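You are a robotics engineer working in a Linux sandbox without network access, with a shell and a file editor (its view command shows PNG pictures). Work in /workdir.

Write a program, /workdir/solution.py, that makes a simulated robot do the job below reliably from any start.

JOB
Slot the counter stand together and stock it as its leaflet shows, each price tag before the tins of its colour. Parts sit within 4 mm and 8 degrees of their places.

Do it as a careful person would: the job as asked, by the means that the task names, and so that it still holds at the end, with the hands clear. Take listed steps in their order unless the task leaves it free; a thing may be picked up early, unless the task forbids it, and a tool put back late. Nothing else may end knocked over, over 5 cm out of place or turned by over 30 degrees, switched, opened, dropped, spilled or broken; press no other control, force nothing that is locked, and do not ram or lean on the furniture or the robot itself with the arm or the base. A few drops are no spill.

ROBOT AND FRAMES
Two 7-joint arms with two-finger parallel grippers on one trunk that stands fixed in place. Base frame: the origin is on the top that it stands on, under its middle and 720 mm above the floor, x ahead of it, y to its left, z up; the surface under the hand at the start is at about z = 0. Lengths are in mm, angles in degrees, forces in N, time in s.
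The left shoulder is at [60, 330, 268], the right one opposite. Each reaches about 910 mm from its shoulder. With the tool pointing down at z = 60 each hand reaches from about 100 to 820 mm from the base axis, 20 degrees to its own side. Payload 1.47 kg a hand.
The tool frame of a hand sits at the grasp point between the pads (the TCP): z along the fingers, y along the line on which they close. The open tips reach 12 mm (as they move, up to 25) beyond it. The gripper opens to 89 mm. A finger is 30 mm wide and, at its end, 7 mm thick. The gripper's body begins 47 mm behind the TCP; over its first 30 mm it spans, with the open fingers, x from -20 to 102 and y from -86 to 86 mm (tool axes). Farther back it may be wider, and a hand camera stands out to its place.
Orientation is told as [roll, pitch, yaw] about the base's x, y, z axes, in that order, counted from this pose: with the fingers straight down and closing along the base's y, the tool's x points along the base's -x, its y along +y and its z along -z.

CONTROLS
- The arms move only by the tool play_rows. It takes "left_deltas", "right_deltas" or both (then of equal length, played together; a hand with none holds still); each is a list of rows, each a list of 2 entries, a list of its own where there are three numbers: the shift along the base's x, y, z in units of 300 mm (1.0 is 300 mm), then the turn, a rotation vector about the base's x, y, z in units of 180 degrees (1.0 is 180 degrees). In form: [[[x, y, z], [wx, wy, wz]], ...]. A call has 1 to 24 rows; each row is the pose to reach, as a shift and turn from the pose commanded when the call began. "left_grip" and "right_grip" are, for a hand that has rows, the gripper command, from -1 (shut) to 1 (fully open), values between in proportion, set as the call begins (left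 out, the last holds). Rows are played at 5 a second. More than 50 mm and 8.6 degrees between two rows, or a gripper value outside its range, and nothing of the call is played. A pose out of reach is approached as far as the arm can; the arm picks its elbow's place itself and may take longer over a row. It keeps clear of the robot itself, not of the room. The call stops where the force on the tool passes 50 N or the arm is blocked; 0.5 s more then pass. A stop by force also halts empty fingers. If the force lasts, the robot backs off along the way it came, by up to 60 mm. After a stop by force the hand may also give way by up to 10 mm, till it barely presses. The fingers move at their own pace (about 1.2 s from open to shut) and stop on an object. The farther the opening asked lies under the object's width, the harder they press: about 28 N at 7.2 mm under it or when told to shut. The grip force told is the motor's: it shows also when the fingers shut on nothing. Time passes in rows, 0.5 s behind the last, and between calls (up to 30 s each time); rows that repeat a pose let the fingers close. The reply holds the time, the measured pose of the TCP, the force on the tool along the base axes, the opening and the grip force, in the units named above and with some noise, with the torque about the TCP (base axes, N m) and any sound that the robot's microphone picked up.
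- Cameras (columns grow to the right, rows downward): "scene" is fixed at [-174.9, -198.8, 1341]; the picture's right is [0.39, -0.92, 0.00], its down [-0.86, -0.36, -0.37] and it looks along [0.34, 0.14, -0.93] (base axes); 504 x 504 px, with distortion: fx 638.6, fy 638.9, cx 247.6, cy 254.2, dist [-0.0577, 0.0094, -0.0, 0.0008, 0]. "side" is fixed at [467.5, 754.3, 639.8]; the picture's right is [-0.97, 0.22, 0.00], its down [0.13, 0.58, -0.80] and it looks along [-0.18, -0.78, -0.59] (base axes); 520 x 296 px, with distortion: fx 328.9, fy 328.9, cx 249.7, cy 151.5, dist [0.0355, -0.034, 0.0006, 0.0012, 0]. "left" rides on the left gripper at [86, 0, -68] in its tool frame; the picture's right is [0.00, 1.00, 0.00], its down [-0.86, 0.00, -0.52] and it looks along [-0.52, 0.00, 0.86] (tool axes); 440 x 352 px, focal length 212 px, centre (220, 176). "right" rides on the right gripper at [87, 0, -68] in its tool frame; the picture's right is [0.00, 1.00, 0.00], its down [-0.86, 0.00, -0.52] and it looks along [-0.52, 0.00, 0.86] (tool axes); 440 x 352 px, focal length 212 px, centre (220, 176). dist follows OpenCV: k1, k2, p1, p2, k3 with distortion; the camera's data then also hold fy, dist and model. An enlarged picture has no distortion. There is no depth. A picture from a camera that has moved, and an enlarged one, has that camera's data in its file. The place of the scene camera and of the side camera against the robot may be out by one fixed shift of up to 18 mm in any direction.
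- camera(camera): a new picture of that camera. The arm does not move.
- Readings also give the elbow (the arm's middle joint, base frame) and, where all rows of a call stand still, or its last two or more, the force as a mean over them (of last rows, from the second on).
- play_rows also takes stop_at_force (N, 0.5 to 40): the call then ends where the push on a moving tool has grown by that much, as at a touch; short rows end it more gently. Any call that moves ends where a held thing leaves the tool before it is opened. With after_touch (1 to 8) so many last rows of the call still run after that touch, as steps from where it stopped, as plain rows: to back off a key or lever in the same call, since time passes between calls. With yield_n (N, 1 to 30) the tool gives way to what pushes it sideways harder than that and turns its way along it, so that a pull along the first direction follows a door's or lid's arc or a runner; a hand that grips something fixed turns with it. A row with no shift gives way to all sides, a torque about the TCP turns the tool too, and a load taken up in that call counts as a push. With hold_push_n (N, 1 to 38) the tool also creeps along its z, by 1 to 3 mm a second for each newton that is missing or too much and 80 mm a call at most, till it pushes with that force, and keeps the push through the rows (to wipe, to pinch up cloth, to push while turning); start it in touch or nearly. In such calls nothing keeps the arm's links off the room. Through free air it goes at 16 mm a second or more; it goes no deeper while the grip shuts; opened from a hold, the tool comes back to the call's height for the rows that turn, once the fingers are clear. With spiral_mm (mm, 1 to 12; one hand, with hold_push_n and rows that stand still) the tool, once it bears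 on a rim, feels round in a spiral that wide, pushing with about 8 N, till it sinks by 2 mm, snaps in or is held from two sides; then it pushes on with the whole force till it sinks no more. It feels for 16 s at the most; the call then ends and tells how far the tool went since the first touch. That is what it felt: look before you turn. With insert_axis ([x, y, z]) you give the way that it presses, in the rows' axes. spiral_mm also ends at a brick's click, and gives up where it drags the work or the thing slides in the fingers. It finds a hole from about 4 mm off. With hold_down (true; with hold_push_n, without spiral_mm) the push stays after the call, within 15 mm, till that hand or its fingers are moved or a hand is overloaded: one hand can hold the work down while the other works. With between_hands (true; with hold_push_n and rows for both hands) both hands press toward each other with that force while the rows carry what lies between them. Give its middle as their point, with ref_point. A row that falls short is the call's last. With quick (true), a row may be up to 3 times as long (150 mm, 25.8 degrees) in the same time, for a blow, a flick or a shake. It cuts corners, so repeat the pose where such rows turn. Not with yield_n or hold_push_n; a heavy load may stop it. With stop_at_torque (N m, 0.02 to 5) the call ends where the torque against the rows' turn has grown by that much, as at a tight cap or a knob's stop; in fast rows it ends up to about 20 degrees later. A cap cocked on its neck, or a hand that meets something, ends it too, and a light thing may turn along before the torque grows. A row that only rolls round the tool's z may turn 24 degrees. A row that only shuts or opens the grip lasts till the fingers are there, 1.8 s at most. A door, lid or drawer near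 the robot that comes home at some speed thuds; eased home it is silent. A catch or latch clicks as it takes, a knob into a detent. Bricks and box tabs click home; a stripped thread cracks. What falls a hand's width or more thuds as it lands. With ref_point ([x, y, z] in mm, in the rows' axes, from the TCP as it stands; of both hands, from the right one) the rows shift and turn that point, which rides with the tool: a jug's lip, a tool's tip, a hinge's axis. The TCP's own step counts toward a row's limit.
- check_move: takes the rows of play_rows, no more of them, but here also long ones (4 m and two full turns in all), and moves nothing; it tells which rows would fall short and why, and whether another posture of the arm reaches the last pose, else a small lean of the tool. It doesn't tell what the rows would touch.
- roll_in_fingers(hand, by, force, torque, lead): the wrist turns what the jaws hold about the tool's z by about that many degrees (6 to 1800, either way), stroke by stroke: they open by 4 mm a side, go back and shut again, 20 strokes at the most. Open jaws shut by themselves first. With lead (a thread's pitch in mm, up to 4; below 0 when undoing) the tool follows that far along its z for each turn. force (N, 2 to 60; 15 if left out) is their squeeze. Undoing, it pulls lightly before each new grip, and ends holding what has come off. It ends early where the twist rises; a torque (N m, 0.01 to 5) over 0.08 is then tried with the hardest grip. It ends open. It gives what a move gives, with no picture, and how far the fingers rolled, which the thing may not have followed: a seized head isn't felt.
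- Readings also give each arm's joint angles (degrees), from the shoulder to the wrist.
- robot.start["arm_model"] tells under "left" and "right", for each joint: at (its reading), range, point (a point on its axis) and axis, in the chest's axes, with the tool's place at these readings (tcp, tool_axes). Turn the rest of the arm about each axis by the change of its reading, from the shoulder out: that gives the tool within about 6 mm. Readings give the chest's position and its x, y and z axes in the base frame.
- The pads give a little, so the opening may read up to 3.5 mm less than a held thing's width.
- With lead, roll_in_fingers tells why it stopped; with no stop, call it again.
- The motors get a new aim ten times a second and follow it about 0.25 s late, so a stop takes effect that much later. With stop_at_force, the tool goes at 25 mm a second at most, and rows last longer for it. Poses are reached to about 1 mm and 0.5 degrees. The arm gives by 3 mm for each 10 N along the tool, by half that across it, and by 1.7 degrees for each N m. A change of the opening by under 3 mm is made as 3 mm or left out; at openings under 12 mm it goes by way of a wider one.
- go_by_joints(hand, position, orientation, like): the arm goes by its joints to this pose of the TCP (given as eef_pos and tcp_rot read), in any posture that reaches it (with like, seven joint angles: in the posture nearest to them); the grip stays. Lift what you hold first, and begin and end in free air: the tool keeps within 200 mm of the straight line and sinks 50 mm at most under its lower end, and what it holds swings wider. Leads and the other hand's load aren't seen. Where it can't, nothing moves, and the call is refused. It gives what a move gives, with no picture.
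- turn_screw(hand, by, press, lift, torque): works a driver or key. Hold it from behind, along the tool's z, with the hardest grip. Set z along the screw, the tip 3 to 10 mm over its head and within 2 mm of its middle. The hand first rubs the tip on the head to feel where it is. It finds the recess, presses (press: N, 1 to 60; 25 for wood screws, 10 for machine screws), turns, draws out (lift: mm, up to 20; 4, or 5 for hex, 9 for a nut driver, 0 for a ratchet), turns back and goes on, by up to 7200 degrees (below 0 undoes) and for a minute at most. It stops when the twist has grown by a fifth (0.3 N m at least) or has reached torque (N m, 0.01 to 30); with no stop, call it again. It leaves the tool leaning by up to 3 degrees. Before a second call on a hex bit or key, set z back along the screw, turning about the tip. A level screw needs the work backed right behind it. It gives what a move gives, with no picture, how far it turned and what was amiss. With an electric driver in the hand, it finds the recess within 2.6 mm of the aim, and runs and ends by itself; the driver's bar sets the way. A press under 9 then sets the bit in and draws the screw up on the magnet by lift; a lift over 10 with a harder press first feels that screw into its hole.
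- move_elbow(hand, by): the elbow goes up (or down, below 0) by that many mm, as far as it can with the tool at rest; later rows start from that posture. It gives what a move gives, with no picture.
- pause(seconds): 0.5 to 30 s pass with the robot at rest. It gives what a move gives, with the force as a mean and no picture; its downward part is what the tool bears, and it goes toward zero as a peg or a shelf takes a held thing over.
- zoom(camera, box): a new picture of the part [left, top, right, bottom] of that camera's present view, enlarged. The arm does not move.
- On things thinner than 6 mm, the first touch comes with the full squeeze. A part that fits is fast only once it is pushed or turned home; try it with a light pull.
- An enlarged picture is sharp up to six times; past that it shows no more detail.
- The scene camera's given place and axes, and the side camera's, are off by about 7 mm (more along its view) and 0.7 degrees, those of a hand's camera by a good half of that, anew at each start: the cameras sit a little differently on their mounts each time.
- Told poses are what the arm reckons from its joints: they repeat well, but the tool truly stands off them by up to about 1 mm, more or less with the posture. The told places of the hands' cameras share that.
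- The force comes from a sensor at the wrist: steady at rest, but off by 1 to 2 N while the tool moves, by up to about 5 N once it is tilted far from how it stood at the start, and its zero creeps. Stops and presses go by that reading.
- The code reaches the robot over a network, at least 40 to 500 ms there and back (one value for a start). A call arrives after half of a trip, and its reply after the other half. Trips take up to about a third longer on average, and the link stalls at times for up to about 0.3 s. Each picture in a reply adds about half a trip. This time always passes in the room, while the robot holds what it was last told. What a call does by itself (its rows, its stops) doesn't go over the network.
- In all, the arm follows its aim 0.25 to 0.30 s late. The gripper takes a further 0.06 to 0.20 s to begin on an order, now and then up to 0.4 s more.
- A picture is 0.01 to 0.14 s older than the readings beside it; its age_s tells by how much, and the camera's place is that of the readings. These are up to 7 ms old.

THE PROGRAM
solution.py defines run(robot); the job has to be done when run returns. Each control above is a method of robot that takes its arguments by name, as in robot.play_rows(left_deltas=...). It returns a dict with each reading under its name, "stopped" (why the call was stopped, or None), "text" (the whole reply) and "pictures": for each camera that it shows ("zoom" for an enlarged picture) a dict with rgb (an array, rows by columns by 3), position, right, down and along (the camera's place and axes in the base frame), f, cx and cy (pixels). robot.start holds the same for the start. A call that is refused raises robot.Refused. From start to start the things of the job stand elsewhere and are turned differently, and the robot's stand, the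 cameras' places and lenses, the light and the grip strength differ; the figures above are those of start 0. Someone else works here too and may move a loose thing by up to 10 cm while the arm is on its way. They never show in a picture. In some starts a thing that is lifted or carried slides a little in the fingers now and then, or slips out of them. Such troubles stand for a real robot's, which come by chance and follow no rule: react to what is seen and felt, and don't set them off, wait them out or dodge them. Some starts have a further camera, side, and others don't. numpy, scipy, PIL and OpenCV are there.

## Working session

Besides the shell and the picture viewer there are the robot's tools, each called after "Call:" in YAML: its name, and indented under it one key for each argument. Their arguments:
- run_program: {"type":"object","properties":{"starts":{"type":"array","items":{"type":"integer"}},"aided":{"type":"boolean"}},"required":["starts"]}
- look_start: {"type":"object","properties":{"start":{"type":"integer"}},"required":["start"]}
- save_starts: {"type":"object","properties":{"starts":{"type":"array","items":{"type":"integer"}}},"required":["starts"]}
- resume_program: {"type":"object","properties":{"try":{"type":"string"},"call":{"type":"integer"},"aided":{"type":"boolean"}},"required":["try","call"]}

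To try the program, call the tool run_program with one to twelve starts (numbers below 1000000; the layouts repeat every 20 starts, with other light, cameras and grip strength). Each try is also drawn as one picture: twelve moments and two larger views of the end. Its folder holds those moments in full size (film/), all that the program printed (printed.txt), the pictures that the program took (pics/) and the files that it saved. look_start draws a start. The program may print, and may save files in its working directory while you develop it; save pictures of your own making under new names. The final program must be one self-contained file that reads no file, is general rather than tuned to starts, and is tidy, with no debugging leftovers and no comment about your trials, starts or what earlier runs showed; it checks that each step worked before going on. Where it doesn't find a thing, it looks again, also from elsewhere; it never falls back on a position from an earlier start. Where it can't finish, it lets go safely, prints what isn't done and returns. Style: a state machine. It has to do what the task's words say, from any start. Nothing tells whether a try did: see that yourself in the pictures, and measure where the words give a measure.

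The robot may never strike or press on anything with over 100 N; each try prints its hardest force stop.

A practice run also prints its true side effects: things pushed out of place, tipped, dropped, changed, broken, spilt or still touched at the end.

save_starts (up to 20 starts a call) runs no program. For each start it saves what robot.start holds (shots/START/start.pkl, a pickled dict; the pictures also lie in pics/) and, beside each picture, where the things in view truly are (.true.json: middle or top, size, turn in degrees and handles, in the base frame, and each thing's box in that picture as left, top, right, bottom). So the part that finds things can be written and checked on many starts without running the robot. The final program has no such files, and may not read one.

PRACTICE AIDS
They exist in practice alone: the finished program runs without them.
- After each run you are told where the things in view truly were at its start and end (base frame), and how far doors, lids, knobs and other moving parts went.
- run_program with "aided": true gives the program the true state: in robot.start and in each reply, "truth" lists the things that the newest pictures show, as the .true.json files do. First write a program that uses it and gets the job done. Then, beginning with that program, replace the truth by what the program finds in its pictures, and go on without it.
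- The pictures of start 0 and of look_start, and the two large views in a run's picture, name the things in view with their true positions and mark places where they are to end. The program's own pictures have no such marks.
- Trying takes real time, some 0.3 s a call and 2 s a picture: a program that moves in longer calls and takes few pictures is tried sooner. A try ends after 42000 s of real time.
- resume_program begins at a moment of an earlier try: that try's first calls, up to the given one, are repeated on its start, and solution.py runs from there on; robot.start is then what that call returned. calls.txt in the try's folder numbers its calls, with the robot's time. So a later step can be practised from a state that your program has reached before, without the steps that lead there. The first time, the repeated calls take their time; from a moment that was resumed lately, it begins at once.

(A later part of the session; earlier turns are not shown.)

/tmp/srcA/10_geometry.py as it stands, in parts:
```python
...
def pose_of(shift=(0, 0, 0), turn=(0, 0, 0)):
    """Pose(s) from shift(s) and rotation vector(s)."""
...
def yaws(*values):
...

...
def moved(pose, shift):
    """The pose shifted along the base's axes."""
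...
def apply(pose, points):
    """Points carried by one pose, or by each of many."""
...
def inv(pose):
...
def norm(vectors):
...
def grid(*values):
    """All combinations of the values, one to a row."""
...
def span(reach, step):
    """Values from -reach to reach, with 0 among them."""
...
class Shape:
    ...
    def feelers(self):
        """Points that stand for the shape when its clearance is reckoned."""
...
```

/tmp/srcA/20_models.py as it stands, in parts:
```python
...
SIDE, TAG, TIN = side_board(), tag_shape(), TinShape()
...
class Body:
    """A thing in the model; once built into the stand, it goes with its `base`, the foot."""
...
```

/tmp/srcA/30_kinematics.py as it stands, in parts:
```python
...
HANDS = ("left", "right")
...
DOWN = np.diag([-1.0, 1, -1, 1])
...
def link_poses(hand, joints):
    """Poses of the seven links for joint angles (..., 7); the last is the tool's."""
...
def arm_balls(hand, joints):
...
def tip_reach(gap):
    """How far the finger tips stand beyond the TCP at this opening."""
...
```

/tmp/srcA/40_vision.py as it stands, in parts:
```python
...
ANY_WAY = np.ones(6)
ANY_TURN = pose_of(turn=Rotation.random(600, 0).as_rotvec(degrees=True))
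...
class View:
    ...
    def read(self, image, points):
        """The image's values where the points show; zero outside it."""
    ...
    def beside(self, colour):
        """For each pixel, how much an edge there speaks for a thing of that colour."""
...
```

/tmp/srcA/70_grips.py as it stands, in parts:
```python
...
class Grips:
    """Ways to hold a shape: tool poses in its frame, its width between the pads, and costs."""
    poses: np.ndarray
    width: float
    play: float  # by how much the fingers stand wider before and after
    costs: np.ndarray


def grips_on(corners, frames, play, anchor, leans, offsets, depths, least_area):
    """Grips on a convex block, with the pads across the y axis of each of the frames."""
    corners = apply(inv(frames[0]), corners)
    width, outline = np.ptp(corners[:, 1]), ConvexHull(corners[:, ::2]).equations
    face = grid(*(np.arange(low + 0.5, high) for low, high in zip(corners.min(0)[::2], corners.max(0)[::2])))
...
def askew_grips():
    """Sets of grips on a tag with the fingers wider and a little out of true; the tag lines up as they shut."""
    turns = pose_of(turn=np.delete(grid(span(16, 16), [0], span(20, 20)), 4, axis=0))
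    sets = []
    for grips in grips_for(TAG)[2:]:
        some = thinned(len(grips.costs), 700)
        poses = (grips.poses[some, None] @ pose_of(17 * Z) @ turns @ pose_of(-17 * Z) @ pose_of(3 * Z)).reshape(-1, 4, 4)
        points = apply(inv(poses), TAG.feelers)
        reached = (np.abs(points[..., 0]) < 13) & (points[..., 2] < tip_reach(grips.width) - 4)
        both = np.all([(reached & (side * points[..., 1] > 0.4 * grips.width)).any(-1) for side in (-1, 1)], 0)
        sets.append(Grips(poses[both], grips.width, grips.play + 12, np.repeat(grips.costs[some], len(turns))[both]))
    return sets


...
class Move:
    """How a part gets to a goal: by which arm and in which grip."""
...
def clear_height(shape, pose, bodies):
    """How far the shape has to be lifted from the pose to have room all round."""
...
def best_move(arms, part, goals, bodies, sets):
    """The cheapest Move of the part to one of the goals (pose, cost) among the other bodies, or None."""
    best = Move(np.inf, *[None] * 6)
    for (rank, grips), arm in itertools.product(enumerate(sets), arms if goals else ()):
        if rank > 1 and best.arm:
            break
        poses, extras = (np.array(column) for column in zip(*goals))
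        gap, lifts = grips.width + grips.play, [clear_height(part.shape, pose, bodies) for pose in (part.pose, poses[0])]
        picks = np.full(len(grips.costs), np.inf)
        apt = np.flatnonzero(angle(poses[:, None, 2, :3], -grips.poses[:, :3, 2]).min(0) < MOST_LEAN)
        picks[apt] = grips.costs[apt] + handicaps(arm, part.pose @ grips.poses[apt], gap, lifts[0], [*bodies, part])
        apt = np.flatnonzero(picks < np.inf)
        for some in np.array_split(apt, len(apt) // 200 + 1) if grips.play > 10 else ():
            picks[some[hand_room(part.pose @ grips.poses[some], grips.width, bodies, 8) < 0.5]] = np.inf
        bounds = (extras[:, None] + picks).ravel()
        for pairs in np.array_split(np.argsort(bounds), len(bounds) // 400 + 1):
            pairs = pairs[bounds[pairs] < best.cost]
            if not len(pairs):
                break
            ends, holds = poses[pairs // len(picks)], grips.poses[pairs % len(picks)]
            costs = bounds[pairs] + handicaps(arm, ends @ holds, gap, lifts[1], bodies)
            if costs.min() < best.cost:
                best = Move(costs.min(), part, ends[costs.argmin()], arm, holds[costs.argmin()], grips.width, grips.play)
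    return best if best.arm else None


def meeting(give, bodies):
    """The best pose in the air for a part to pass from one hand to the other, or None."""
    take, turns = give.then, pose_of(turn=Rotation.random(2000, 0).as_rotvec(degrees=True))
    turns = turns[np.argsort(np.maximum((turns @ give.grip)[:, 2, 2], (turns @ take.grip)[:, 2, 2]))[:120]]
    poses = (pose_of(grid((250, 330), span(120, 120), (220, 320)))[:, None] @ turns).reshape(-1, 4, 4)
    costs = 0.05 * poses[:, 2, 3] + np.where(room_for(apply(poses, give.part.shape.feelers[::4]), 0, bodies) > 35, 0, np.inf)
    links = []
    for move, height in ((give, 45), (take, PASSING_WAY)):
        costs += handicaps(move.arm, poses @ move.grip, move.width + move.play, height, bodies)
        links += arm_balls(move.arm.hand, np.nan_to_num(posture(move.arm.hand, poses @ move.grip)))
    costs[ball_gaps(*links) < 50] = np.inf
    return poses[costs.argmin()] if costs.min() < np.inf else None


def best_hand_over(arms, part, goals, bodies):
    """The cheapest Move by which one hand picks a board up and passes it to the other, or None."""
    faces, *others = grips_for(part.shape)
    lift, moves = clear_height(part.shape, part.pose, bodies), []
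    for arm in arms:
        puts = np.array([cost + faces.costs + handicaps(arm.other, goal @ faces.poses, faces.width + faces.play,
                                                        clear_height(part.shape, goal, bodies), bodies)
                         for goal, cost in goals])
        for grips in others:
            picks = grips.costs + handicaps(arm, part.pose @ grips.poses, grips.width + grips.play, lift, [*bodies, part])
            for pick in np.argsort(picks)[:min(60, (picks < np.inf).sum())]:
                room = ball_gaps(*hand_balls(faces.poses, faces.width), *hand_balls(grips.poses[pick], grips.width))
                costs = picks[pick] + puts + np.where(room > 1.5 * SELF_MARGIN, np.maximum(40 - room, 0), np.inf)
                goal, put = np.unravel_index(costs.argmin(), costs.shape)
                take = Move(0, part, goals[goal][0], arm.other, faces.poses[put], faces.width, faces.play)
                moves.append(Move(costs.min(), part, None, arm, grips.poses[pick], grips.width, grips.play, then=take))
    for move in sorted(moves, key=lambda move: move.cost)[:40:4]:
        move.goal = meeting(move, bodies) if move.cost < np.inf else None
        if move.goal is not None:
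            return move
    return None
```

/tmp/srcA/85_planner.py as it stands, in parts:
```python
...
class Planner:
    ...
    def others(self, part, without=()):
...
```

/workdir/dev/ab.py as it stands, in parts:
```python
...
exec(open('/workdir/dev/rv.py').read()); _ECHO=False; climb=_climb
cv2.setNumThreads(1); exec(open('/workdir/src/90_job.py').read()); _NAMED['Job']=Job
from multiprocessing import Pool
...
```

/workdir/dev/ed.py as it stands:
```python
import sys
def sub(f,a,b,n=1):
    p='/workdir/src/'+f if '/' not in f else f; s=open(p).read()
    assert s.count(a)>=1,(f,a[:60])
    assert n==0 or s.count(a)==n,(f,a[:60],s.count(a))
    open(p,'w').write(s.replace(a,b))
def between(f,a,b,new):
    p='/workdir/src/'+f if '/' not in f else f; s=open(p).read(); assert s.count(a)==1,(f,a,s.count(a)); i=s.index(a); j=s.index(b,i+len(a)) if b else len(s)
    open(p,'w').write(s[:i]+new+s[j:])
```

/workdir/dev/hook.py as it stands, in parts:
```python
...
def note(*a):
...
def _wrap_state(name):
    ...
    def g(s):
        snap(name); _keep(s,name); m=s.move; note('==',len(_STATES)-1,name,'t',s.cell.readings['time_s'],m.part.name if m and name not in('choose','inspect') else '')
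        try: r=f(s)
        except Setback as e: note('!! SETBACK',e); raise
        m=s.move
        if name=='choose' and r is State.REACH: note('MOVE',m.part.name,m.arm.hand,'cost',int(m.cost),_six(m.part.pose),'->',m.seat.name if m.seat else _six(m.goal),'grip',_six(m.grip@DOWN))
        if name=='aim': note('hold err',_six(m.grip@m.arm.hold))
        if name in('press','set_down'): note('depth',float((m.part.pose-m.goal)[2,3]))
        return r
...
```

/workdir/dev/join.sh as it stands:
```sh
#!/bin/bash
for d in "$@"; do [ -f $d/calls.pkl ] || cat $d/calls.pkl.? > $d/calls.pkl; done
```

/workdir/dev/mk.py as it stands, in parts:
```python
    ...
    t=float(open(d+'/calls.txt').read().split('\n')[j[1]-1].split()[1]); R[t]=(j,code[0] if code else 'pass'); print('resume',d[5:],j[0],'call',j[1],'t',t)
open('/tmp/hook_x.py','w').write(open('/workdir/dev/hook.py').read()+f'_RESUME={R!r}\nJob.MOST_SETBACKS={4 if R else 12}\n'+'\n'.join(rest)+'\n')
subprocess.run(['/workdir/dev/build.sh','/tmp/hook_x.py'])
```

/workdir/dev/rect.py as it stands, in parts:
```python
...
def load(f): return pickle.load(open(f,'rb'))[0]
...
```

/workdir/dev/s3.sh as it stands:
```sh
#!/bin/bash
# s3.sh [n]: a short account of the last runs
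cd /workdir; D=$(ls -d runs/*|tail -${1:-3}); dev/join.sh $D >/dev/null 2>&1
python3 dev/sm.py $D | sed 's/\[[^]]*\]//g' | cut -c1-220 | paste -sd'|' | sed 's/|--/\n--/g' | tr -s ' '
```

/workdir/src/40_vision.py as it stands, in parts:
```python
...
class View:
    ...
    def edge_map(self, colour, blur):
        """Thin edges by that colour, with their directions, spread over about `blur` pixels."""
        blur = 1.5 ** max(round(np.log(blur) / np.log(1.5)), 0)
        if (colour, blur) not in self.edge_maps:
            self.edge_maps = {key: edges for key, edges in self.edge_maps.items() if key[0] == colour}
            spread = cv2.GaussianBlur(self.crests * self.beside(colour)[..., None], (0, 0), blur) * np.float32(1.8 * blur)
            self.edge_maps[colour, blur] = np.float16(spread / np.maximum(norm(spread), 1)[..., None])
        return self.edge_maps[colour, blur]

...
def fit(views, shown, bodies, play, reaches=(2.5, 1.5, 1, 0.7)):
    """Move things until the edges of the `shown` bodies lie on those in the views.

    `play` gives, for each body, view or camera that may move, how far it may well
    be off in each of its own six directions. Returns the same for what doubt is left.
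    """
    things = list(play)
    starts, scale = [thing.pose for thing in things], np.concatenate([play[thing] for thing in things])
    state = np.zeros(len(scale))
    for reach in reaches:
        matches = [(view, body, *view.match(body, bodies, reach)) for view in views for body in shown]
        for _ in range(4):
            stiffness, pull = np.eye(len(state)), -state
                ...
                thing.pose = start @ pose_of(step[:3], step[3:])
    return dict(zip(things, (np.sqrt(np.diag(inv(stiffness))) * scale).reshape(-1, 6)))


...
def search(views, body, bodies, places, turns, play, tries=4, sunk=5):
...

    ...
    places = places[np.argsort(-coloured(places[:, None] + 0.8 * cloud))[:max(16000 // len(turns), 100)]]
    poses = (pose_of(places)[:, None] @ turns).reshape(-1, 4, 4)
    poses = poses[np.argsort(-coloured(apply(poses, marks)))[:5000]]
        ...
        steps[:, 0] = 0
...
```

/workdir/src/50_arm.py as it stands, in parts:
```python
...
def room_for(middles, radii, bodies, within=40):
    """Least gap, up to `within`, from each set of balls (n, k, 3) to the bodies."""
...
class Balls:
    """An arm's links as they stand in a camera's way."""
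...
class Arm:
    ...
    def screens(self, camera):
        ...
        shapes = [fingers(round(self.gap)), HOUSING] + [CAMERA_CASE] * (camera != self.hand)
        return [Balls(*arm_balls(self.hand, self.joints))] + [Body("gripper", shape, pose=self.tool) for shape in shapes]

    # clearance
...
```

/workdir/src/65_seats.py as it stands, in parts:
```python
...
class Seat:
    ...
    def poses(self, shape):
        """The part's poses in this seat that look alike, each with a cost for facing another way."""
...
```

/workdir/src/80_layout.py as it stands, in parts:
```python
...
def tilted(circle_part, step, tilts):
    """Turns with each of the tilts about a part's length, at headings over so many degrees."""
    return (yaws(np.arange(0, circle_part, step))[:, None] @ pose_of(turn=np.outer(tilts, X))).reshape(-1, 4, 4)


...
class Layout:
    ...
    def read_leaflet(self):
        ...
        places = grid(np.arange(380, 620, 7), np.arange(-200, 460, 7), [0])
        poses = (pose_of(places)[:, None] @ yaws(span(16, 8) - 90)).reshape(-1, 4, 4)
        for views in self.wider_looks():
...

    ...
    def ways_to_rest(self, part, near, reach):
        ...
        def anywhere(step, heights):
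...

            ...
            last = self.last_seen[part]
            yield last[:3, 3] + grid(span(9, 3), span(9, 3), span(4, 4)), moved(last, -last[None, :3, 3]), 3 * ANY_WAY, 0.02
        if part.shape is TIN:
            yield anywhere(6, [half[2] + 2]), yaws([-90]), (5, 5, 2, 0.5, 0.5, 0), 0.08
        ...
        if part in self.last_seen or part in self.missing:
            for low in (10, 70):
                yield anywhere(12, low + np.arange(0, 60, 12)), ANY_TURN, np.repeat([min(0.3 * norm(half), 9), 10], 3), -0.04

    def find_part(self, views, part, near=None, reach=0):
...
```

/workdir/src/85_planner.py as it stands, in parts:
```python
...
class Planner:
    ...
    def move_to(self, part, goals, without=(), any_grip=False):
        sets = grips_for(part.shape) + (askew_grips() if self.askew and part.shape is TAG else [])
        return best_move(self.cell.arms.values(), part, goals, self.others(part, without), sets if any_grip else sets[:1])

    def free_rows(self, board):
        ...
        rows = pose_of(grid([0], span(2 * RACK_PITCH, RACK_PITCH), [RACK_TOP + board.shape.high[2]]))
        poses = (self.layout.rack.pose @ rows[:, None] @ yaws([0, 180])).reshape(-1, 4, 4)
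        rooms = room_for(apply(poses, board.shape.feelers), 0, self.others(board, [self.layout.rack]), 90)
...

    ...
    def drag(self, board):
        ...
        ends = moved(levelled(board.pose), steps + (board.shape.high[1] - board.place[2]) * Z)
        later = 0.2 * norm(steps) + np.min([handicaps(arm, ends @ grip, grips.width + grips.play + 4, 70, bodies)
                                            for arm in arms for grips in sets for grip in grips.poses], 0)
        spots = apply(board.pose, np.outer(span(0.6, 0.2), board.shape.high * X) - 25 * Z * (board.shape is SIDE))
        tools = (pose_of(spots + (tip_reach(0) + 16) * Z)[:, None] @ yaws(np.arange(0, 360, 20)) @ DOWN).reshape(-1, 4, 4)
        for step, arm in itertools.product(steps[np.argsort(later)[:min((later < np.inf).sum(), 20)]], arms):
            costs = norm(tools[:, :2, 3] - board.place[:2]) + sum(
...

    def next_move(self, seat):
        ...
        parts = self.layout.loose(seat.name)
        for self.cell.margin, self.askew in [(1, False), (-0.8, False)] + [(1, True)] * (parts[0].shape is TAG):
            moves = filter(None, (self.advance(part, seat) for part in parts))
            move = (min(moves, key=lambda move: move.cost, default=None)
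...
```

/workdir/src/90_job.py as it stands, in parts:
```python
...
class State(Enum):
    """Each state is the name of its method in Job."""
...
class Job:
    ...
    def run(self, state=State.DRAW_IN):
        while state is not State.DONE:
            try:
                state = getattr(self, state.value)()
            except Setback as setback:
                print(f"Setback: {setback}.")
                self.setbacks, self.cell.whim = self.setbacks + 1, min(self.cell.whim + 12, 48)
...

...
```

Call:
run_program:
  starts: [126,109,111]

```text
start 126: the program ran to its end; ended at 1502 s after 856 calls; force stops 0; side effects: none; picture: runs/055_start126/film.png
truly, at the start (base frame, mm): stand foot middle [267.0, -4.0, 27.0], turned -15.0 degrees; sloping side board middle [315.0, 290.0, 65.0], turned -90.0 degrees; sloping side board middle [359.0, 290.0, 65.0], turned -90.0 degrees; low front board middle [227.0, 290.0, 28.0], turned -90.0 degrees; middle board middle [271.0, 290.0, 32.0], turned -90.0 degrees; header board middle [403.0, 290.0, 86.0], turned -90.0 degrees; strawberry price tag middle [214.0, -339.0, 26.0], turned -90.0 degrees; strawberry wafer tin middle [281.0, -264.0, 52.0], turned -90.0 degrees; strawberry wafer tin middle [356.0, -340.0, 52.0], turned -90.0 degrees; pandan price tag middle [214.0, -187.0, 26.0], turned -90.0 degrees; pandan wafer tin middle [281.0, -340.0, 52.0], turned -90.0 degrees; pandan wafer tin middle [356.0, -188.0, 52.0], turned -90.0 degrees; vanilla price tag middle [214.0, -263.0, 26.0], turned -90.0 degrees; vanilla wafer tin middle [281.0, -188.0, 52.0], turned -90.0 degrees; vanilla wafer tin middle [356.0, -264.0, 52.0], turned -90.0 degrees; strawberry wafer multipack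 middle [501.0, -406.0, 257.0], turned 87.0 degrees
truly, at the end (base frame, mm): stand foot middle [266.0, -4.0, 27.0], turned -15.0 degrees; sloping side board middle [166.0, 22.0, 69.0], turned 75.0 degrees; sloping side board middle [369.0, -31.0, 69.0], turned 75.0 degrees; low front board middle [250.0, -68.0, 48.0], turned -15.0 degrees; middle board middle [267.0, -5.0, 74.0], turned -15.0 degrees; header board middle [284.0, 59.0, 138.0], turned -15.0 degrees; strawberry price tag middle [190.0, -52.0, 60.0], turned -15.0 degrees; strawberry wafer tin middle [216.0, 44.0, 93.0], turned -14.0 degrees; strawberry wafer tin middle [198.0, -21.0, 60.0], turned -15.0 degrees; pandan price tag middle [250.0, -68.0, 60.0], turned -15.0 degrees; pandan wafer tin middle [258.0, -36.0, 60.0], turned -15.0 degrees; pandan wafer tin middle [275.0, 28.0, 93.0], turned -14.0 degrees; vanilla price tag middle [310.0, -84.0, 60.0], turned -15.0 degrees; vanilla wafer tin middle [336.0, 12.0, 93.0], turned -15.0 degrees; vanilla wafer tin middle [318.0, -52.0, 60.0], turned -15.0 degrees; left full carton flap middle [234.0, -705.0, 402.0], turned to 243.0 degrees (shut 0.0, open 190.0)
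truly, parts that move: cardboard liner flap turns from 0 (shut) to 93 (open) degrees: 93 at the start, 93 to 93 on the way, 93 at the end; left full carton flap turns from 0 (shut) to 190 (open) degrees: 243 at the start, 243 to 243 on the way, 243 at the end
The stand is built and stocked.

start 109: the program ran to its end; ended at 1650 s after 747 calls; force stops 0; side effects: none; picture: runs/055_start109/film.png
truly, at the start (base frame, mm): stand foot middle [255.0, 4.0, 27.0], turned 78.0 degrees; sloping side board middle [319.0, 323.0, 65.0], turned -89.0 degrees; sloping side board middle [363.0, 323.0, 65.0], turned -89.0 degrees; low front board middle [231.0, 322.0, 28.0], turned -89.0 degrees; middle board middle [275.0, 322.0, 32.0], turned -89.0 degrees; header board middle [407.0, 323.0, 86.0], turned -89.0 degrees; strawberry price tag middle [220.0, -356.0, 26.0], turned -90.0 degrees; strawberry wafer tin middle [287.0, -280.0, 52.0], turned -90.0 degrees; strawberry wafer tin middle [362.0, -356.0, 52.0], turned -90.0 degrees; pandan price tag middle [220.0, -204.0, 26.0], turned -90.0 degrees; pandan wafer tin middle [287.0, -356.0, 52.0], turned -90.0 degrees; pandan wafer tin middle [362.0, -204.0, 52.0], turned -90.0 degrees; vanilla price tag middle [220.0, -280.0, 26.0], turned -90.0 degrees; vanilla wafer tin middle [287.0, -204.0, 52.0], turned -90.0 degrees; vanilla wafer tin middle [362.0, -280.0, 52.0], turned -90.0 degrees; strawberry wafer multipack middle [501.0, -406.0, 257.0], turned 87.0 degrees
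truly, at the end (base frame, mm): stand foot middle [255.0, 4.0, 27.0], turned 78.0 degrees; sloping side board middle [233.0, -97.0, 70.0], turned 168.0 degrees; sloping side board middle [278.0, 108.0, 69.0], turned 168.0 degrees; low front board middle [320.0, -9.0, 48.0], turned 78.0 degrees; middle board middle [255.0, 5.0, 74.0], turned 78.0 degrees; header board middle [191.0, 20.0, 138.0], turned 78.0 degrees; strawberry price tag middle [307.0, -69.0, 60.0], turned 78.0 degrees; strawberry wafer tin middle [209.0, -48.0, 93.0], turned 96.0 degrees; strawberry wafer tin middle [275.0, -63.0, 60.0], turned 113.0 degrees; pandan price tag middle [320.0, -9.0, 60.0], turned 77.0 degrees; pandan wafer tin middle [287.0, -2.0, 60.0], turned 98.0 degrees; pandan wafer tin middle [223.0, 13.0, 93.0], turned 78.0 degrees; vanilla price tag middle [333.0, 52.0, 60.0], turned -102.0 degrees; vanilla wafer tin middle [236.0, 73.0, 93.0], turned 77.0 degrees; vanilla wafer tin middle [301.0, 58.0, 60.0], turned 78.0 degrees; left full carton flap middle [234.0, -705.0, 402.0], turned to 243.0 degrees (shut 0.0, open 190.0)
truly, parts that move: left full carton flap turns from 0 (shut) to 190 (open) degrees: 243 at the start, 243 to 243 on the way, 243 at the end; cardboard liner flap turns from 0 (shut) to 93 (open) degrees: 93 at the start, 93 to 93 on the way, 93 at the end
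The stand is built and stocked.

start 111: the program ran to its end; ended at 1817 s after 913 calls; force stops 0; side effects: none; picture: runs/055_start111/film.png
truly, at the start (base frame, mm): stand foot middle [322.0, 2.0, 27.0], turned 92.0 degrees; sloping side board middle [266.0, 329.0, 65.0], turned -93.0 degrees; sloping side board middle [310.0, 326.0, 65.0], turned -93.0 degrees; low front board middle [179.0, 334.0, 28.0], turned -93.0 degrees; middle board middle [223.0, 331.0, 32.0], turned -93.0 degrees; header board middle [354.0, 324.0, 86.0], turned -93.0 degrees; strawberry price tag middle [165.0, -358.0, 26.0], turned -89.0 degrees; strawberry wafer tin middle [230.0, -281.0, 52.0], turned -89.0 degrees; strawberry wafer tin middle [307.0, -355.0, 52.0], turned -89.0 degrees; pandan price tag middle [146.0, -138.0, 10.0], turned -128.0 degrees; pandan wafer tin middle [232.0, -357.0, 52.0], turned -89.0 degrees; pandan wafer tin middle [303.0, -203.0, 52.0], turned -89.0 degrees; vanilla price tag middle [163.0, -282.0, 26.0], turned -89.0 degrees; vanilla wafer tin middle [228.0, -205.0, 52.0], turned -89.0 degrees; vanilla wafer tin middle [305.0, -279.0, 52.0], turned -89.0 degrees; strawberry wafer multipack middle [454.0, -404.0, 257.0], turned 86.0 degrees
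truly, at the end (base frame, mm): stand foot middle [324.0, 2.0, 27.0], turned 92.0 degrees; sloping side board middle [327.0, -103.0, 69.0], turned -178.0 degrees; sloping side board middle [320.0, 107.0, 69.0], turned -178.0 degrees; low front board middle [390.0, 4.0, 48.0], turned -88.0 degrees; middle board middle [323.0, 2.0, 75.0], turned 92.0 degrees; header board middle [257.0, 0.0, 138.0], turned 92.0 degrees; strawberry price tag middle [391.0, -57.0, 60.0], turned 92.0 degrees; strawberry wafer tin middle [358.0, -58.0, 60.0], turned 57.0 degrees; strawberry wafer tin middle [292.0, -61.0, 93.0], turned 94.0 degrees; pandan price tag middle [390.0, 4.0, 60.0], turned -88.0 degrees; pandan wafer tin middle [357.0, 3.0, 60.0], turned 3.0 degrees; pandan wafer tin middle [291.0, 1.0, 93.0], turned 93.0 degrees; vanilla price tag middle [388.0, 67.0, 60.0], turned -88.0 degrees; vanilla wafer tin middle [288.0, 64.0, 93.0], turned 94.0 degrees; vanilla wafer tin middle [355.0, 65.0, 60.0], turned 93.0 degrees; left full carton flap middle [184.0, -705.0, 402.0], turned to 243.0 degrees (shut 0.0, open 190.0)
truly, parts that move: cardboard liner flap turns from 0 (shut) to 93 (open) degrees: 93 at the start, 93 to 93 on the way, 93 at the end; left full carton flap turns from 0 (shut) to 190 (open) degrees: 243 at the start, 243 to 243 on the way, 243 at the end
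Setback: the left arm has no free way.
The stand is built and stocked.
```

```bash
cd /workdir && dev/s3.sh
```

```text
-- runs/055_start109| c.61 c.67 c.57 c.68 c.67 c.51|3 sidboa l28 c.68 h.74 d-0.0 s0.4|12 heaboa l76 c.53 d0.2 c.49|19 sidboa l51 c.66 h.73 d0.1 s0.2|28 heaboa l25 c.47 h.64 d0.4 s0.6|37 midboa r45 c.69 h.67 d-0.3 s1.2|46 froboa r68 c.70 h.74 d0.1 s0.5|55 strtag r59 c.80 h.66 d-0.3 s1.0|64 vantin l34 c.64 d-1.1 c.67|71 pantag l29 c.77 h.72 d0.0 s0.1|80 vantag r67 c.79 h.63 d0.3 s1.0|89 strtin l66 c.67 h.54 d1.2 s1.5|98 pantin r80 c.71 h.49 d-0.0 s1.0|107 vantin l92 c.57 h.55 d1.0 s0.3|116 strtin r71 c.80 h.65 d-0.2 s0.7|125 pantin l89 c.76 h.58 d-0.3 s0.6|134 vantin l96 c.69 h.59 d-0.7 s0.7 INSPECT144 s1.8 s0.9 s1.5 s0.7 s0.6 s1.4 s0.2 s0.8 s1.3 s1.0 s1.2 s0.8 s0.7 s0.6
-- runs/055_start111| c.61 c.60 c.58 c.63 c.64 c.48|3 sidboa r28 c.56 h.76 d0.1 s0.4|12 heaboa l76 c.53 d-0.1 c.55|19 sidboa l51 c.67 h.71 d0.0 NOT5.0|28 sidboa l28 c.74 h.67 d-0.5 s0.5|36 heaboa l25 c.56 h.56 d3.0 EASE_OFF43 h.58 d0.2 s0.8|49 midboa r66 c.64 h.64 d0.3 s0.5|58 froboa l105 c.66 h.67 d0.4 s0.7|67 strtag r96 c.74 h.64 d-0.1 s0.4 c.71|76 pantag l161 c.80 d0.4 c.84 c.82|83 pantag r121 c.82 d0.2 c.79 c.79|90 pantag l148 c.79 d-0.4 c.89 c.78|97 pantag l29 c.77 h.66 d0.5 s0.6|106 vantin l50 c.63 d-0.0 c.61|113 vantag r75 c.77 h.54 d-0.0 s0.4|122 strtin l68 c.67 h.62 d0.6 s0.0|131 pantin l82 c.70 h.51 d-0.4 s0.8|140 vantin r81 c.57 h.53 d-0.3 s0.7|149 strtin l60 c.70 h.64 d-0.5 s0.7|158 pantin l88 c.68 h.59 d-0.5 s0.6|167 vantin l84 c.66 !170 the left arm has no free way h.60 d-0.7 s0.7 INSPECT179 s0.6 s0.4 s0.7 s0.4 s0.3 s0.5 s0.4 s0.6 s0.2 s0.7 s0.8 s0.6 s0.6 s0.7
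-- runs/055_start126| c.64 c.66 c.60 c.69 c.68 c.49|3 sidboa l28 c.71 h.72 d-0.2 s0.7|12 heaboa l76 c.52 d0.1 c.49|19 sidboa l51 c.67 h.78 d0.0 s0.5|28 heaboa l25 c.54 h.58 d-0.1 s0.5|37 midboa r36 c.59 h.65 EASE_OFF43 h.51 EASE_OFF46 h.56 d-1.8 s1.4|52 froboa r62 c.72 h.72 d-0.1 s0.6|61 strtag r69 c.85 h.65 d0.6 s0.9|70 pantag r81 c.83 h.56 d-0.1 s0.3|79 strtin l35 c.73 d-0.5 c.76|86 vantag l35 c.78 h.66 d-0.4 s0.5|95 strtin l65 c.67 h.56 d0.0 s0.4|104 pantin r79 c.72 h.39 d0.6 s0.6|113 vantin l78 c.66 h.55 d1.2 s0.4|122 strtin l69 c.74 h.73 d-0.3 s1.4|131 pantin l69 c.77 h.63 d-0.5 s0.6|140 vantin l93 c.74 h.60 d-0.4 s0.9 INSPECT150 s1.1 s0.9 s0.5 s0.9 s0.5 s1.0 s0.3 s0.5 s0.4 s0.4 s1.0 s1.4 s0.5 s0.9
```

```bash
cd /workdir && sed -n 1,96p src/10_geometry.py; cat src/30_kinematics.py; awk 'length>120{print FILENAME": "FNR": "length}' src/*.py; python3 - <<'E'
import re,glob,ast,collections
s=''.join(open(f).read() for f in sorted(glob.glob('/workdir/src/*.py')))
t=ast.parse(s); names=set()
for n in ast.walk(t):
    if isinstance(n,(ast.FunctionDef,ast.ClassDef)): names.add(n.name)
    if isinstance(n,ast.Name) and isinstance(n.ctx,ast.Store): names.add(n.id)
    if isinstance(n,ast.Attribute) and isinstance(n.ctx,ast.Store): names.add(n.attr)
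    if isinstance(n,ast.alias): names.add(n.asname or n.name)
    if isinstance(n,ast.arg): names.add(n.arg)
print([n for n in names if len(re.findall(r'\b'+n+r'\b',s))<2])
for f in ast.walk(t):
    if isinstance(f,ast.FunctionDef):
        st={n.id for n in ast.walk(f) if isinstance(n,ast.Name) and isinstance(n.ctx,ast.Store)}|{a.arg for a in f.args.args}
        ld={n.id for n in ast.walk(f) if isinstance(n,ast.Name) and isinstance(n.ctx,ast.Load)}
        if st-ld-{'_'}: print(f.name,st-ld-{'_'})
E
```

```text
"""Slot the counter stand together and stock it as its leaflet shows.

The program keeps a 3-D model of the table top, which it fits to the edges and
colours in its pictures, and plans every grip and arm move against that model.
A state machine (class Job, at the end) takes the parts in the leaflet's order.
Lengths are in mm, angles in degrees, forces in N; poses are 4 x 4 matrices.
"""
import itertools
from contextlib import suppress
from dataclasses import dataclass, replace
from enum import Enum
from functools import cached_property, lru_cache

import cv2
import numpy as np
from scipy.optimize import least_squares
from scipy.sparse.csgraph import dijkstra
from scipy.spatial import ConvexHull
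from scipy.spatial.transform import Rotation

# ---------------------------------------------------------------- geometry

X, Y, Z = np.eye(3)
CHANCE = np.random.default_rng(0)


def pose_of(shift=(0, 0, 0), turn=(0, 0, 0)):
    """Pose(s) from shift(s) and rotation vector(s)."""
    shift, turn = np.broadcast_arrays(np.asarray(shift, float), np.asarray(turn, float))
    pose = np.zeros(shift.shape[:-1] + (4, 4))
    axes = Rotation.from_rotvec(turn.reshape(-1, 3).copy(), degrees=True).as_matrix()
    pose[..., :3, :3] = axes.reshape(shift.shape[:-1] + (3, 3))
    pose[..., :3, 3] = shift
    pose[..., 3, 3] = 1
    return pose


def yaws(*values):
    return pose_of(turn=np.outer(np.concatenate(values), Z))


def frame(origin, y_axis, z_axis):
    """Pose with the given z axis, and its y axis as near as can be to the given one."""
    z_axis = unit(z_axis)
    x_axis = unit(np.cross(y_axis, z_axis))
    pose = np.eye(4)
    pose[:3] = np.column_stack([x_axis, np.cross(z_axis, x_axis), z_axis, origin])
    return pose


def turn_of(pose):
    return Rotation.from_matrix(pose[..., :3, :3]).as_rotvec(degrees=True)


def heading(pose):
    return np.degrees(np.arctan2(pose[1, 0], pose[0, 0]))


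def moved(pose, shift):
    """The pose shifted along the base's axes."""
    return pose_of(shift) @ pose


def apart(first, second):
    """Distance and angle between two poses."""
    step = inv(first) @ second
    return norm(step[..., :3, 3]), norm(turn_of(step))


def apply(pose, points):
    """Points carried by one pose, or by each of many."""
    return np.asarray(points) @ np.swapaxes(pose[..., :3, :3], -1, -2) + (
        pose[:3, 3] if pose.ndim == 2 else pose[..., None, :3, 3])


def inv(pose):
    return np.linalg.inv(pose)


def norm(vectors):
    return np.linalg.norm(vectors, axis=-1)


def unit(vectors):
    return np.asarray(vectors) / np.maximum(norm(vectors), 1e-9)[..., None]


def angle(first, second):
    return np.degrees(np.arccos(np.clip(np.sum(unit(first) * unit(second), -1), -1, 1)))


def grid(*values):
    """All combinations of the values, one to a row."""
    return np.stack(np.meshgrid(*values, indexing="ij"), -1).reshape(-1, len(values)).astype(float)


# -------------------------------------------------------------- kinematics

HANDS = ("left", "right")
SENSE = {"left": -1, "right": 1}
DOWN = np.diag([-1.0, 1, -1, 1])
UPPER_ARM, FOREARM, WRIST = (52.5, 0, 293), (-77.5, 0, 342.5), (-76, 0, 247)
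JOINTS_LOW = np.array([-150, -100, -1, 35, -110, 18, -160])
JOINTS_HIGH = np.array([150, 100, 1, 174, 110, 150, 160])
FULL_GAP, SELF_MARGIN = 89.0, 10.0

# Balls (x, y, z, radius) that enclose the left arm's links; the right arm is its mirror image.
LINK_BALLS = {
    0: [(0, 0, -262, 66), (0, 0, -205, 52), (0, 0, -155, 52), (0, 0, -105, 58), (0, -45, -65, 58),
        (0, 0, 0, 60)],
    1: [(0, -72, 0, 62), (0, -68, 60, 52), (0, -55, 110, 54), (0, 0, 115, 58), (0, 0, 165, 54)],
    2: [(0, 0, 210, 54), (25, 0, 250, 56), (52, 0, 293, 58)],
    3: [(0, 65, 0, 56), (-35, 65, 35, 54), (-70, 50, 70, 52), (-77, 0, 75, 54), (-77, 0, 120, 48),
        (-77, 0, 165, 48)],
    4: [(0, 0, -135, 48), (0, 0, -105, 48), (0, 55, -75, 36), (0, 70, -40, 38), (0, 58, 0, 46)],
    5: [(0, 10, 0, 46), (0, -20, 0, 46), (-40, 0, -10, 50), (-76, 0, -35, 48), (-76, 0, 5, 46),
        (-76, 0, 42, 46), (-76, 0, 82, 52)],
}


def shoulder(hand):
    return np.array([60, -330 * SENSE[hand], 268.0])


def link_poses(hand, joints):
    """Poses of the seven links for joint angles (..., 7); the last is the tool's."""
    joints = np.asarray(joints, float)
    origins = {0: shoulder(hand), 3: UPPER_ARM, 4: FOREARM, 6: WRIST}
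    pose, poses = np.eye(4), []
    for index in range(7):
        axis = Y if index % 2 else SENSE[hand] * Z
        turn = joints[..., index, None] + (180 if index == 6 else 0)
        pose = pose @ pose_of(origins.get(index, (0, 0, 0)), turn * axis)
        poses.append(pose)
    return poses


def arm_balls(hand, joints):
    poses = link_poses(hand, joints)
    middles = [apply(poses[link], np.array(balls)[:, :3] * [1, -SENSE[hand], 1])
               for link, balls in LINK_BALLS.items()]
    return np.concatenate(middles, -2), np.vstack(list(LINK_BALLS.values()))[:, 3]


def wrist_reach(joints):
    """How far the wrist stands out from the shoulder's upright axis."""
    lean, slope = np.radians(joints[..., 1]), np.radians(joints[..., 1] + joints[..., 3])
    return sum(link[0] * np.cos(turn) + link[2] * np.sin(turn) for link, turn in ((UPPER_ARM, lean), (FOREARM, slope)))


def in_range(joints):
    """Whether each posture is within the joints' ranges, with the wrist clear of the shoulder's axis."""
    return ((joints >= JOINTS_LOW) & (joints <= JOINTS_HIGH)).all(-1) & (wrist_reach(joints) > 60)


def strides(start, end, careful):
    """Postures on the straight way, near enough to each other for the robot to find just these."""
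    for longest in ([55, 50, 60, 60, 90, 90, 170], [14, 12, 12, 14, 14, 14, 50]):
        postures = np.linspace(start, end, int(np.abs((end - start) / longest).max()) + 2)[1:]
        if not (careful or ((wrist_reach(postures) < 150) & (np.abs(postures[:, 4]) > 2)).any()):
            break
    return postures


def posture(hand, tools):
    """Joint angles, with the elbow on top, for tool poses (n, 4, 4); NaN if out of range."""
    along = tools[:, :3, 2]
    hub = tools[:, :3, 3] - WRIST[2] * along - shoulder(hand)
    upper, fore = norm(UPPER_ARM), norm(FOREARM)
    upper_crook, fore_crook = (np.arctan2(link[0], link[2]) for link in (UPPER_ARM, FOREARM))
    forward = unit(hub * [1, 1, 0])
    out = np.zeros_like(hub)
    for _ in range(25):
        out = unit(out + unit(forward - along * np.sum(forward * along, -1, keepdims=True)))
        wrist = hub + WRIST[0] * out
        reach = norm(wrist)
        swing = np.arctan2(wrist[:, 1], wrist[:, 0])
        rise = np.arccos(np.clip((upper**2 + reach**2 - fore**2) / (2 * upper * reach), -1, 1))
        fold = np.arccos(np.clip((reach**2 - upper**2 - fore**2) / (2 * upper * fore), -1, 1))
        lean = np.arccos(wrist[:, 2] / reach) - rise - upper_crook
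        bend = fold + upper_crook - fore_crook
        axes = Rotation.from_euler("ZY", np.column_stack([swing, lean + bend])).as_matrix()
        forward = axes[:, :, 2]
    hand_axes = np.swapaxes(axes, 1, 2) @ tools[:, :3, :3]
    twist = np.arctan2(hand_axes[:, 1, 2], hand_axes[:, 0, 2])
    nod = np.arccos(np.clip(hand_axes[:, 2, 2], -1, 1))
    roll = np.arctan2(-hand_axes[:, 2, 1], hand_axes[:, 2, 0])
    sense = SENSE[hand]
    joints = np.degrees(np.column_stack(
        [sense * swing, lean, 0 * lean, bend, sense * twist, nod, sense * roll]))
    good = in_range(joints) & (norm(link_poses(hand, joints)[-1][:, :3, 3] - tools[:, :3, 3]) < 1)
    joints[~good] = np.nan
    return joints


def tip_reach(gap):
    """How far the finger tips stand beyond the TCP at this opening."""
    return np.sqrt(54.7**2 - (gap / 2 - 9.5) ** 2) - 29.7


HOUSING = Shape([Solid(np.vstack([grid((-20, 31), (-46, 46), [-44]), grid((-23, 34), (-52, 52), [-58]),
                                  grid((-38, 38), (-46, 46), [-150])])),
                 box((-55, -28), (-18, 18), (-118, -78))], step=6)
CAMERA_CASE = Shape([slab([(72, -78), (95, -64), (108, -84), (85, -97)], (-15, 15)),
                     slab([(34, -112), (34, -124), (84, -92), (79, -82)], (-6, 6))], step=6)


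@lru_cache(maxsize=None)
def fingers(gap):
    tip, inner = tip_reach(gap), gap / 2
    knuckle_y = np.interp(gap, (0, 45, 89), (51, 70, 85))
    knuckle_z = np.interp(gap, (0, 22, 67, 89), (-33, -37, -53, -63))
    plate = [(-16, tip - 39), (-16, tip - 3), (-13, tip), (13, tip), (16, tip - 3), (16, tip - 39)]
    joint = [(inner + 2, tip - 39), (inner + 15, tip - 40), (inner + 16, tip - 50),
             (inner / 2 + 22, -48), (inner / 2 + 8, -48)]
    knuckle = [(inner + 14, tip - 42), (knuckle_y, knuckle_z), (knuckle_y, knuckle_z - 6),
               (48, knuckle_z - 26), (inner + 14, -48)]
    solids = []
    for side in (-1, 1):
        solids += [slab(plate, (side * inner, side * (inner + 6))),
                   box((-8.3, 8.3), (side * (inner + 6), side * (inner + 12.5)), (tip - 40, tip - 7.5)),
                   Solid([(x, side * y, z) for y, z in joint for x in (-16, 16)]),
                   Solid([(x, side * y, z) for y, z in knuckle for x in (-8, 8)])]
    return Shape(solids, step=2.5)


@lru_cache(maxsize=None)
def gripper_balls(gap):
    """Small balls that cover the gripper's surface."""
    middles, radii = [], []
    for shape, cell, radius in ((fingers(gap), 4, 0.5), (HOUSING, 9, 3), (CAMERA_CASE, 9, 4)):
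        _, kept = np.unique(np.floor(shape.feelers / cell), axis=0, return_index=True)
        middles.append(shape.feelers[kept])
        radii.append(np.full(len(kept), radius))
    return np.vstack(middles), np.concatenate(radii)


src/40_vision.py: 137: 122
src/50_arm.py: 117: 121
src/70_grips.py: 74: 121
src/70_grips.py: 145: 121
src/70_grips.py: 160: 121
src/70_grips.py: 169: 125
src/70_grips.py: 187: 122
src/80_layout.py: 228: 124
src/80_layout.py: 246: 125
src/85_planner.py: 17: 122
src/85_planner.py: 130: 122
[]
edges {'eye'}
close_on {'self'}
let_go {'self'}
```

```bash
cd /workdir && grep -n "= fit(\|return fit(" src/*.py dev/*.py | head -3; cat > /tmp/e.py <<'E'
exec(open('/workdir/dev/ed.py').read())
sub('40_vision.py','''            spread = cv2.GaussianBlur(self.crests * self.beside(colour)[..., None], (0, 0), blur) * np.float32(1.8 * blur)
''','''            crests = self.crests * self.beside(colour)[..., None]
            spread = cv2.GaussianBlur(crests, (0, 0), blur) * np.float32(1.8 * blur)
''')
sub('40_vision.py',''' Returns the same for what doubt is left.''','')
sub('40_vision.py','''    return dict(zip(things, (np.sqrt(np.diag(inv(stiffness))) * scale).reshape(-1, 6)))
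''','')
sub('50_arm.py','''        return [Balls(*arm_balls(self.hand, self.joints))] + [Body("gripper", shape, pose=self.tool) for shape in shapes]
''','''        return [Balls(*arm_balls(self.hand, self.joints))] + [Body("hand", shape, pose=self.tool) for shape in shapes]
''')
sub('70_grips.py','''    turns = pose_of(turn=np.delete(grid(span(16, 16), [0], span(20, 20)), 4, axis=0))
''','''    turns = pose_of(17 * Z, np.delete(grid(span(16, 16), [0], span(20, 20)), 4, axis=0)) @ pose_of(-14 * Z)
''')
sub('70_grips.py','''@ pose_of(17 * Z) @ turns @ pose_of(-17 * Z) @ pose_of(3 * Z)).reshape''','''@ turns).reshape''')
sub('70_grips.py','''            if costs.min() < best.cost:
                best = Move(costs.min(), part, ends[costs.argmin()], arm, holds[costs.argmin()], grips.width, grips.play)
''','''            pair = costs.argmin()
            if costs[pair] < best.cost:
                best = Move(costs[pair], part, ends[pair], arm, holds[pair], grips.width, grips.play)
''')
sub('70_grips.py','''    costs = 0.05 * poses[:, 2, 3] + np.where(room_for(apply(poses, give.part.shape.feelers[::4]), 0, bodies) > 35, 0, np.inf)
    links = []
''','''    rooms = room_for(apply(poses, give.part.shape.feelers[::4]), 0, bodies)
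    costs, links = np.where(rooms > 35, 0.05 * poses[:, 2, 3], np.inf), []
''')
sub('70_grips.py','''        gap, lifts = grips.width + grips.play, [clear_height(part.shape, pose, bodies) for pose in (part.pose, poses[0])]
''','''        lift, drop = (clear_height(part.shape, pose, bodies) for pose in (part.pose, poses[0]))
''')
sub('70_grips.py','''grips.poses[apt], gap, lifts[0], [*bodies, part])''','''grips.poses[apt], grips.gap, lift, [*bodies, part])''')
sub('70_grips.py','''ends @ holds, gap, lifts[1], bodies)''','''ends @ holds, grips.gap, drop, bodies)''')
sub('70_grips.py','''    costs: np.ndarray

''','''    costs: np.ndarray

    @property
    def gap(self):
        return self.width + self.play

''')
sub('70_grips.py','faces.width + faces.play','faces.gap')
sub('70_grips.py','grips.poses, grips.width + grips.play,','grips.poses, grips.gap,')
sub('85_planner.py','grips.width + grips.play + 4','grips.gap + 4')
sub('80_layout.py','''            yield last[:3, 3] + grid(span(9, 3), span(9, 3), span(4, 4)), moved(last, -last[None, :3, 3]), 3 * ANY_WAY, 0.02
''','''            nearby = last[:3, 3] + grid(span(9, 3), span(9, 3), span(4, 4))
            yield nearby, moved(last, -last[None, :3, 3]), 3 * ANY_WAY, 0.02
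''')
sub('80_layout.py','''            for low in (10, 70):
                yield anywhere(12, low + np.arange(0, 60, 12)), ANY_TURN, np.repeat([min(0.3 * norm(half), 9), 10], 3), -0.04
''','''            for heights in np.arange(10, 130, 12).reshape(2, -1):
                yield anywhere(12, heights), ANY_TURN, np.repeat([min(0.3 * norm(half), 9), 10], 3), -0.04
''')
sub('85_planner.py','''        return best_move(self.cell.arms.values(), part, goals, self.others(part, without), sets if any_grip else sets[:1])
''','''        sets = sets if any_grip else sets[:1]
        return best_move(self.cell.arms.values(), part, goals, self.others(part, without), sets)
''')
sub('85_planner.py','''        tools = (pose_of(spots + (tip_reach(0) + 16) * Z)[:, None] @ yaws(np.arange(0, 360, 20)) @ DOWN).reshape(-1, 4, 4)
''','''        tools = paired(pose_of(spots + (tip_reach(0) + 16) * Z), yaws(np.arange(0, 360, 20))) @ DOWN
''')
sub('10_geometry.py','''def frame(origin''','''def paired(poses, steps):
    """Each of the poses, followed by each of the steps."""
    return (poses[:, None] @ steps).reshape(-1, 4, 4)


def frame(origin''')
sub('85_planner.py','(self.layout.rack.pose @ rows[:, None] @ yaws([0, 180])).reshape(-1, 4, 4)','self.layout.rack.pose @ paired(rows, yaws([0, 180]))')
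sub('80_layout.py','(yaws(np.arange(0, circle_part, step))[:, None] @ pose_of(turn=np.outer(tilts, X))).reshape(-1, 4, 4)','paired(yaws(np.arange(0, circle_part, step)), pose_of(turn=np.outer(tilts, X)))')
sub('80_layout.py','(pose_of(places)[:, None] @ yaws(span(16, 8) - 90)).reshape(-1, 4, 4)','paired(pose_of(places), yaws(span(16, 8) - 90))')
sub('70_grips.py','(grips.poses[some, None] @ turns).reshape(-1, 4, 4)','paired(grips.poses[some], turns)')
sub('70_grips.py','(pose_of(grid((250, 330), span(120, 120), (220, 320)))[:, None] @ turns).reshape(-1, 4, 4)','paired(pose_of(grid((250, 330), span(120, 120), (220, 320))), turns)')
sub('40_vision.py','(pose_of(places)[:, None] @ turns).reshape(-1, 4, 4)','paired(pose_of(places), turns)')
sub('85_planner.py','''        for self.cell.margin, self.askew in [(1, False), (-0.8, False)] + [(1, True)] * (parts[0].shape is TAG):
''','''        for margin, askew in [(1, False), (-0.8, False)] + [(1, True)] * (parts[0].shape is TAG):
            self.cell.margin, self.askew = margin, askew
''')
E
python3 /tmp/e.py;  awk 'length>120{print FILENAME": "FNR": "length}' src/*.py
cat > /tmp/a.py <<'E'
exec(open('/workdir/dev/lib.py').read())
e=[]
for f in glob.glob('/workdir/shots/*/start.pkl'):
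    s=pickle.load(open(f,'rb'))
    e+=[norm(link_poses(h,s[h+'_joint angles'])[-1][:3,3]-s[h+'_eef_pos']) for h in HANDS]
print(len(e),max(e))
E
python3 /tmp/a.py; cat dev/sm.py | head -30
grep -l "left the tool\|slipped" runs/0[2-5]*/log.txt | while read f; do grep -q DROP $f || { echo -n "${f:5:12} "; grep -m1 -B40 "left the tool\|slipped" $f | grep "^==" | tail -1; }; done
```

```text
80 1.026474307986979
# sm.py dirs: one line per move
import sys,re
for d in sys.argv[1:]:
    o=''; print('--',d); st=0
    for l in open(d+'/log.txt'):
        l=re.sub(r'\s+',' ',l).replace('[ ','[').replace(' ]',']').replace('. ',' ').replace('.]',']').replace('-0 ','0 ').strip(); w=l.split()
        if l.startswith('=='): st=w[1]
        if l.startswith('MOVE'): print(o); o=f'{st} {w[1][:3]}{w[2][:3]} {w[3][0]}{w[5]}'
        elif l.startswith('confirm'): o+=' c'+w[3][1:]
        elif l.startswith('gauge'): g=w[3][1:]
        elif l.startswith('hold err'): o+=' h'+g+l[9:]
        elif l.startswith('depth'): o+=' d%.1f'%float(w[1])
        elif l.startswith('sits'):
            v=[float(x) for x in re.findall(r'-?[\d.]+',l[l.index('['):])]; o+=' %s%.1f'%('s' if 'True' in l else 'NOT',sum(x*x for x in v[:3])**.5)
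        elif l.startswith('!!'): o+=f' !{st}'+l[10:]
        elif l.startswith('DROP'): o+=' DROP'
        elif l.startswith('==') and w[2] in('ease_off','hand_over','inspect'): o+=' '+w[2].upper()+st
    print(o)
038_start82/ == 116 grasp t 871.40 pandan tin
038_start86/ == 103 grasp t 818.40 pandan tin
038_start87/ == 147 grasp t 1486.90 vanilla tin
040_start92/ == 6 carry t 257.60 side board
049_start96/ == 30 grasp t 361.60 header board
```

```bash
cd /workdir && cat > /tmp/e.py <<'E'
exec(open('/workdir/dev/ed.py').read())
sub('90_job.py','''        while state is not State.DONE:
            try:
                state = getattr(self, state.value)()
            except Setback as setback:
''','''        while state is not State.DONE and self.setbacks <= self.MOST_SETBACKS:
            try:
                state = getattr(self, state.value)()
            except (Setback, ValueError) as setback:  # a fit fails where the views show too little
''')
sub('/workdir/dev/hook.py','''        except Setback as e: note('!! SETBACK',e); raise
''','''        except Setback as e: note('!! SETBACK',e); raise
        except ValueError as e: note('!! SETBACK VALUEERROR',_tb.format_exc()); raise
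''')
E
python3 /tmp/e.py; cat > dev/s4.sh <<'E'
#!/bin/bash
# s4.sh [n]: only the moves with something amiss
cd /workdir; D=$(ls -d runs/*|tail -${1:-3}); dev/join.sh $D >/dev/null 2>&1
python3 dev/sm.py $D | sed 's/\[[^]]*\]//g; s/ s[01]\.[0-9]//g' | grep -E '^--|!|NOT|EASE|HAND|[ch]\.[0-3]| s[2-9]' | cut -c1-220 | paste -sd'|' | sed 's/|--/\n--/g' | tr -s ' '; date; df -h /workdir | tail -1
E
chmod +x dev/s4.sh; python3 dev/mk.py
```

```text
2834 solution.py
```

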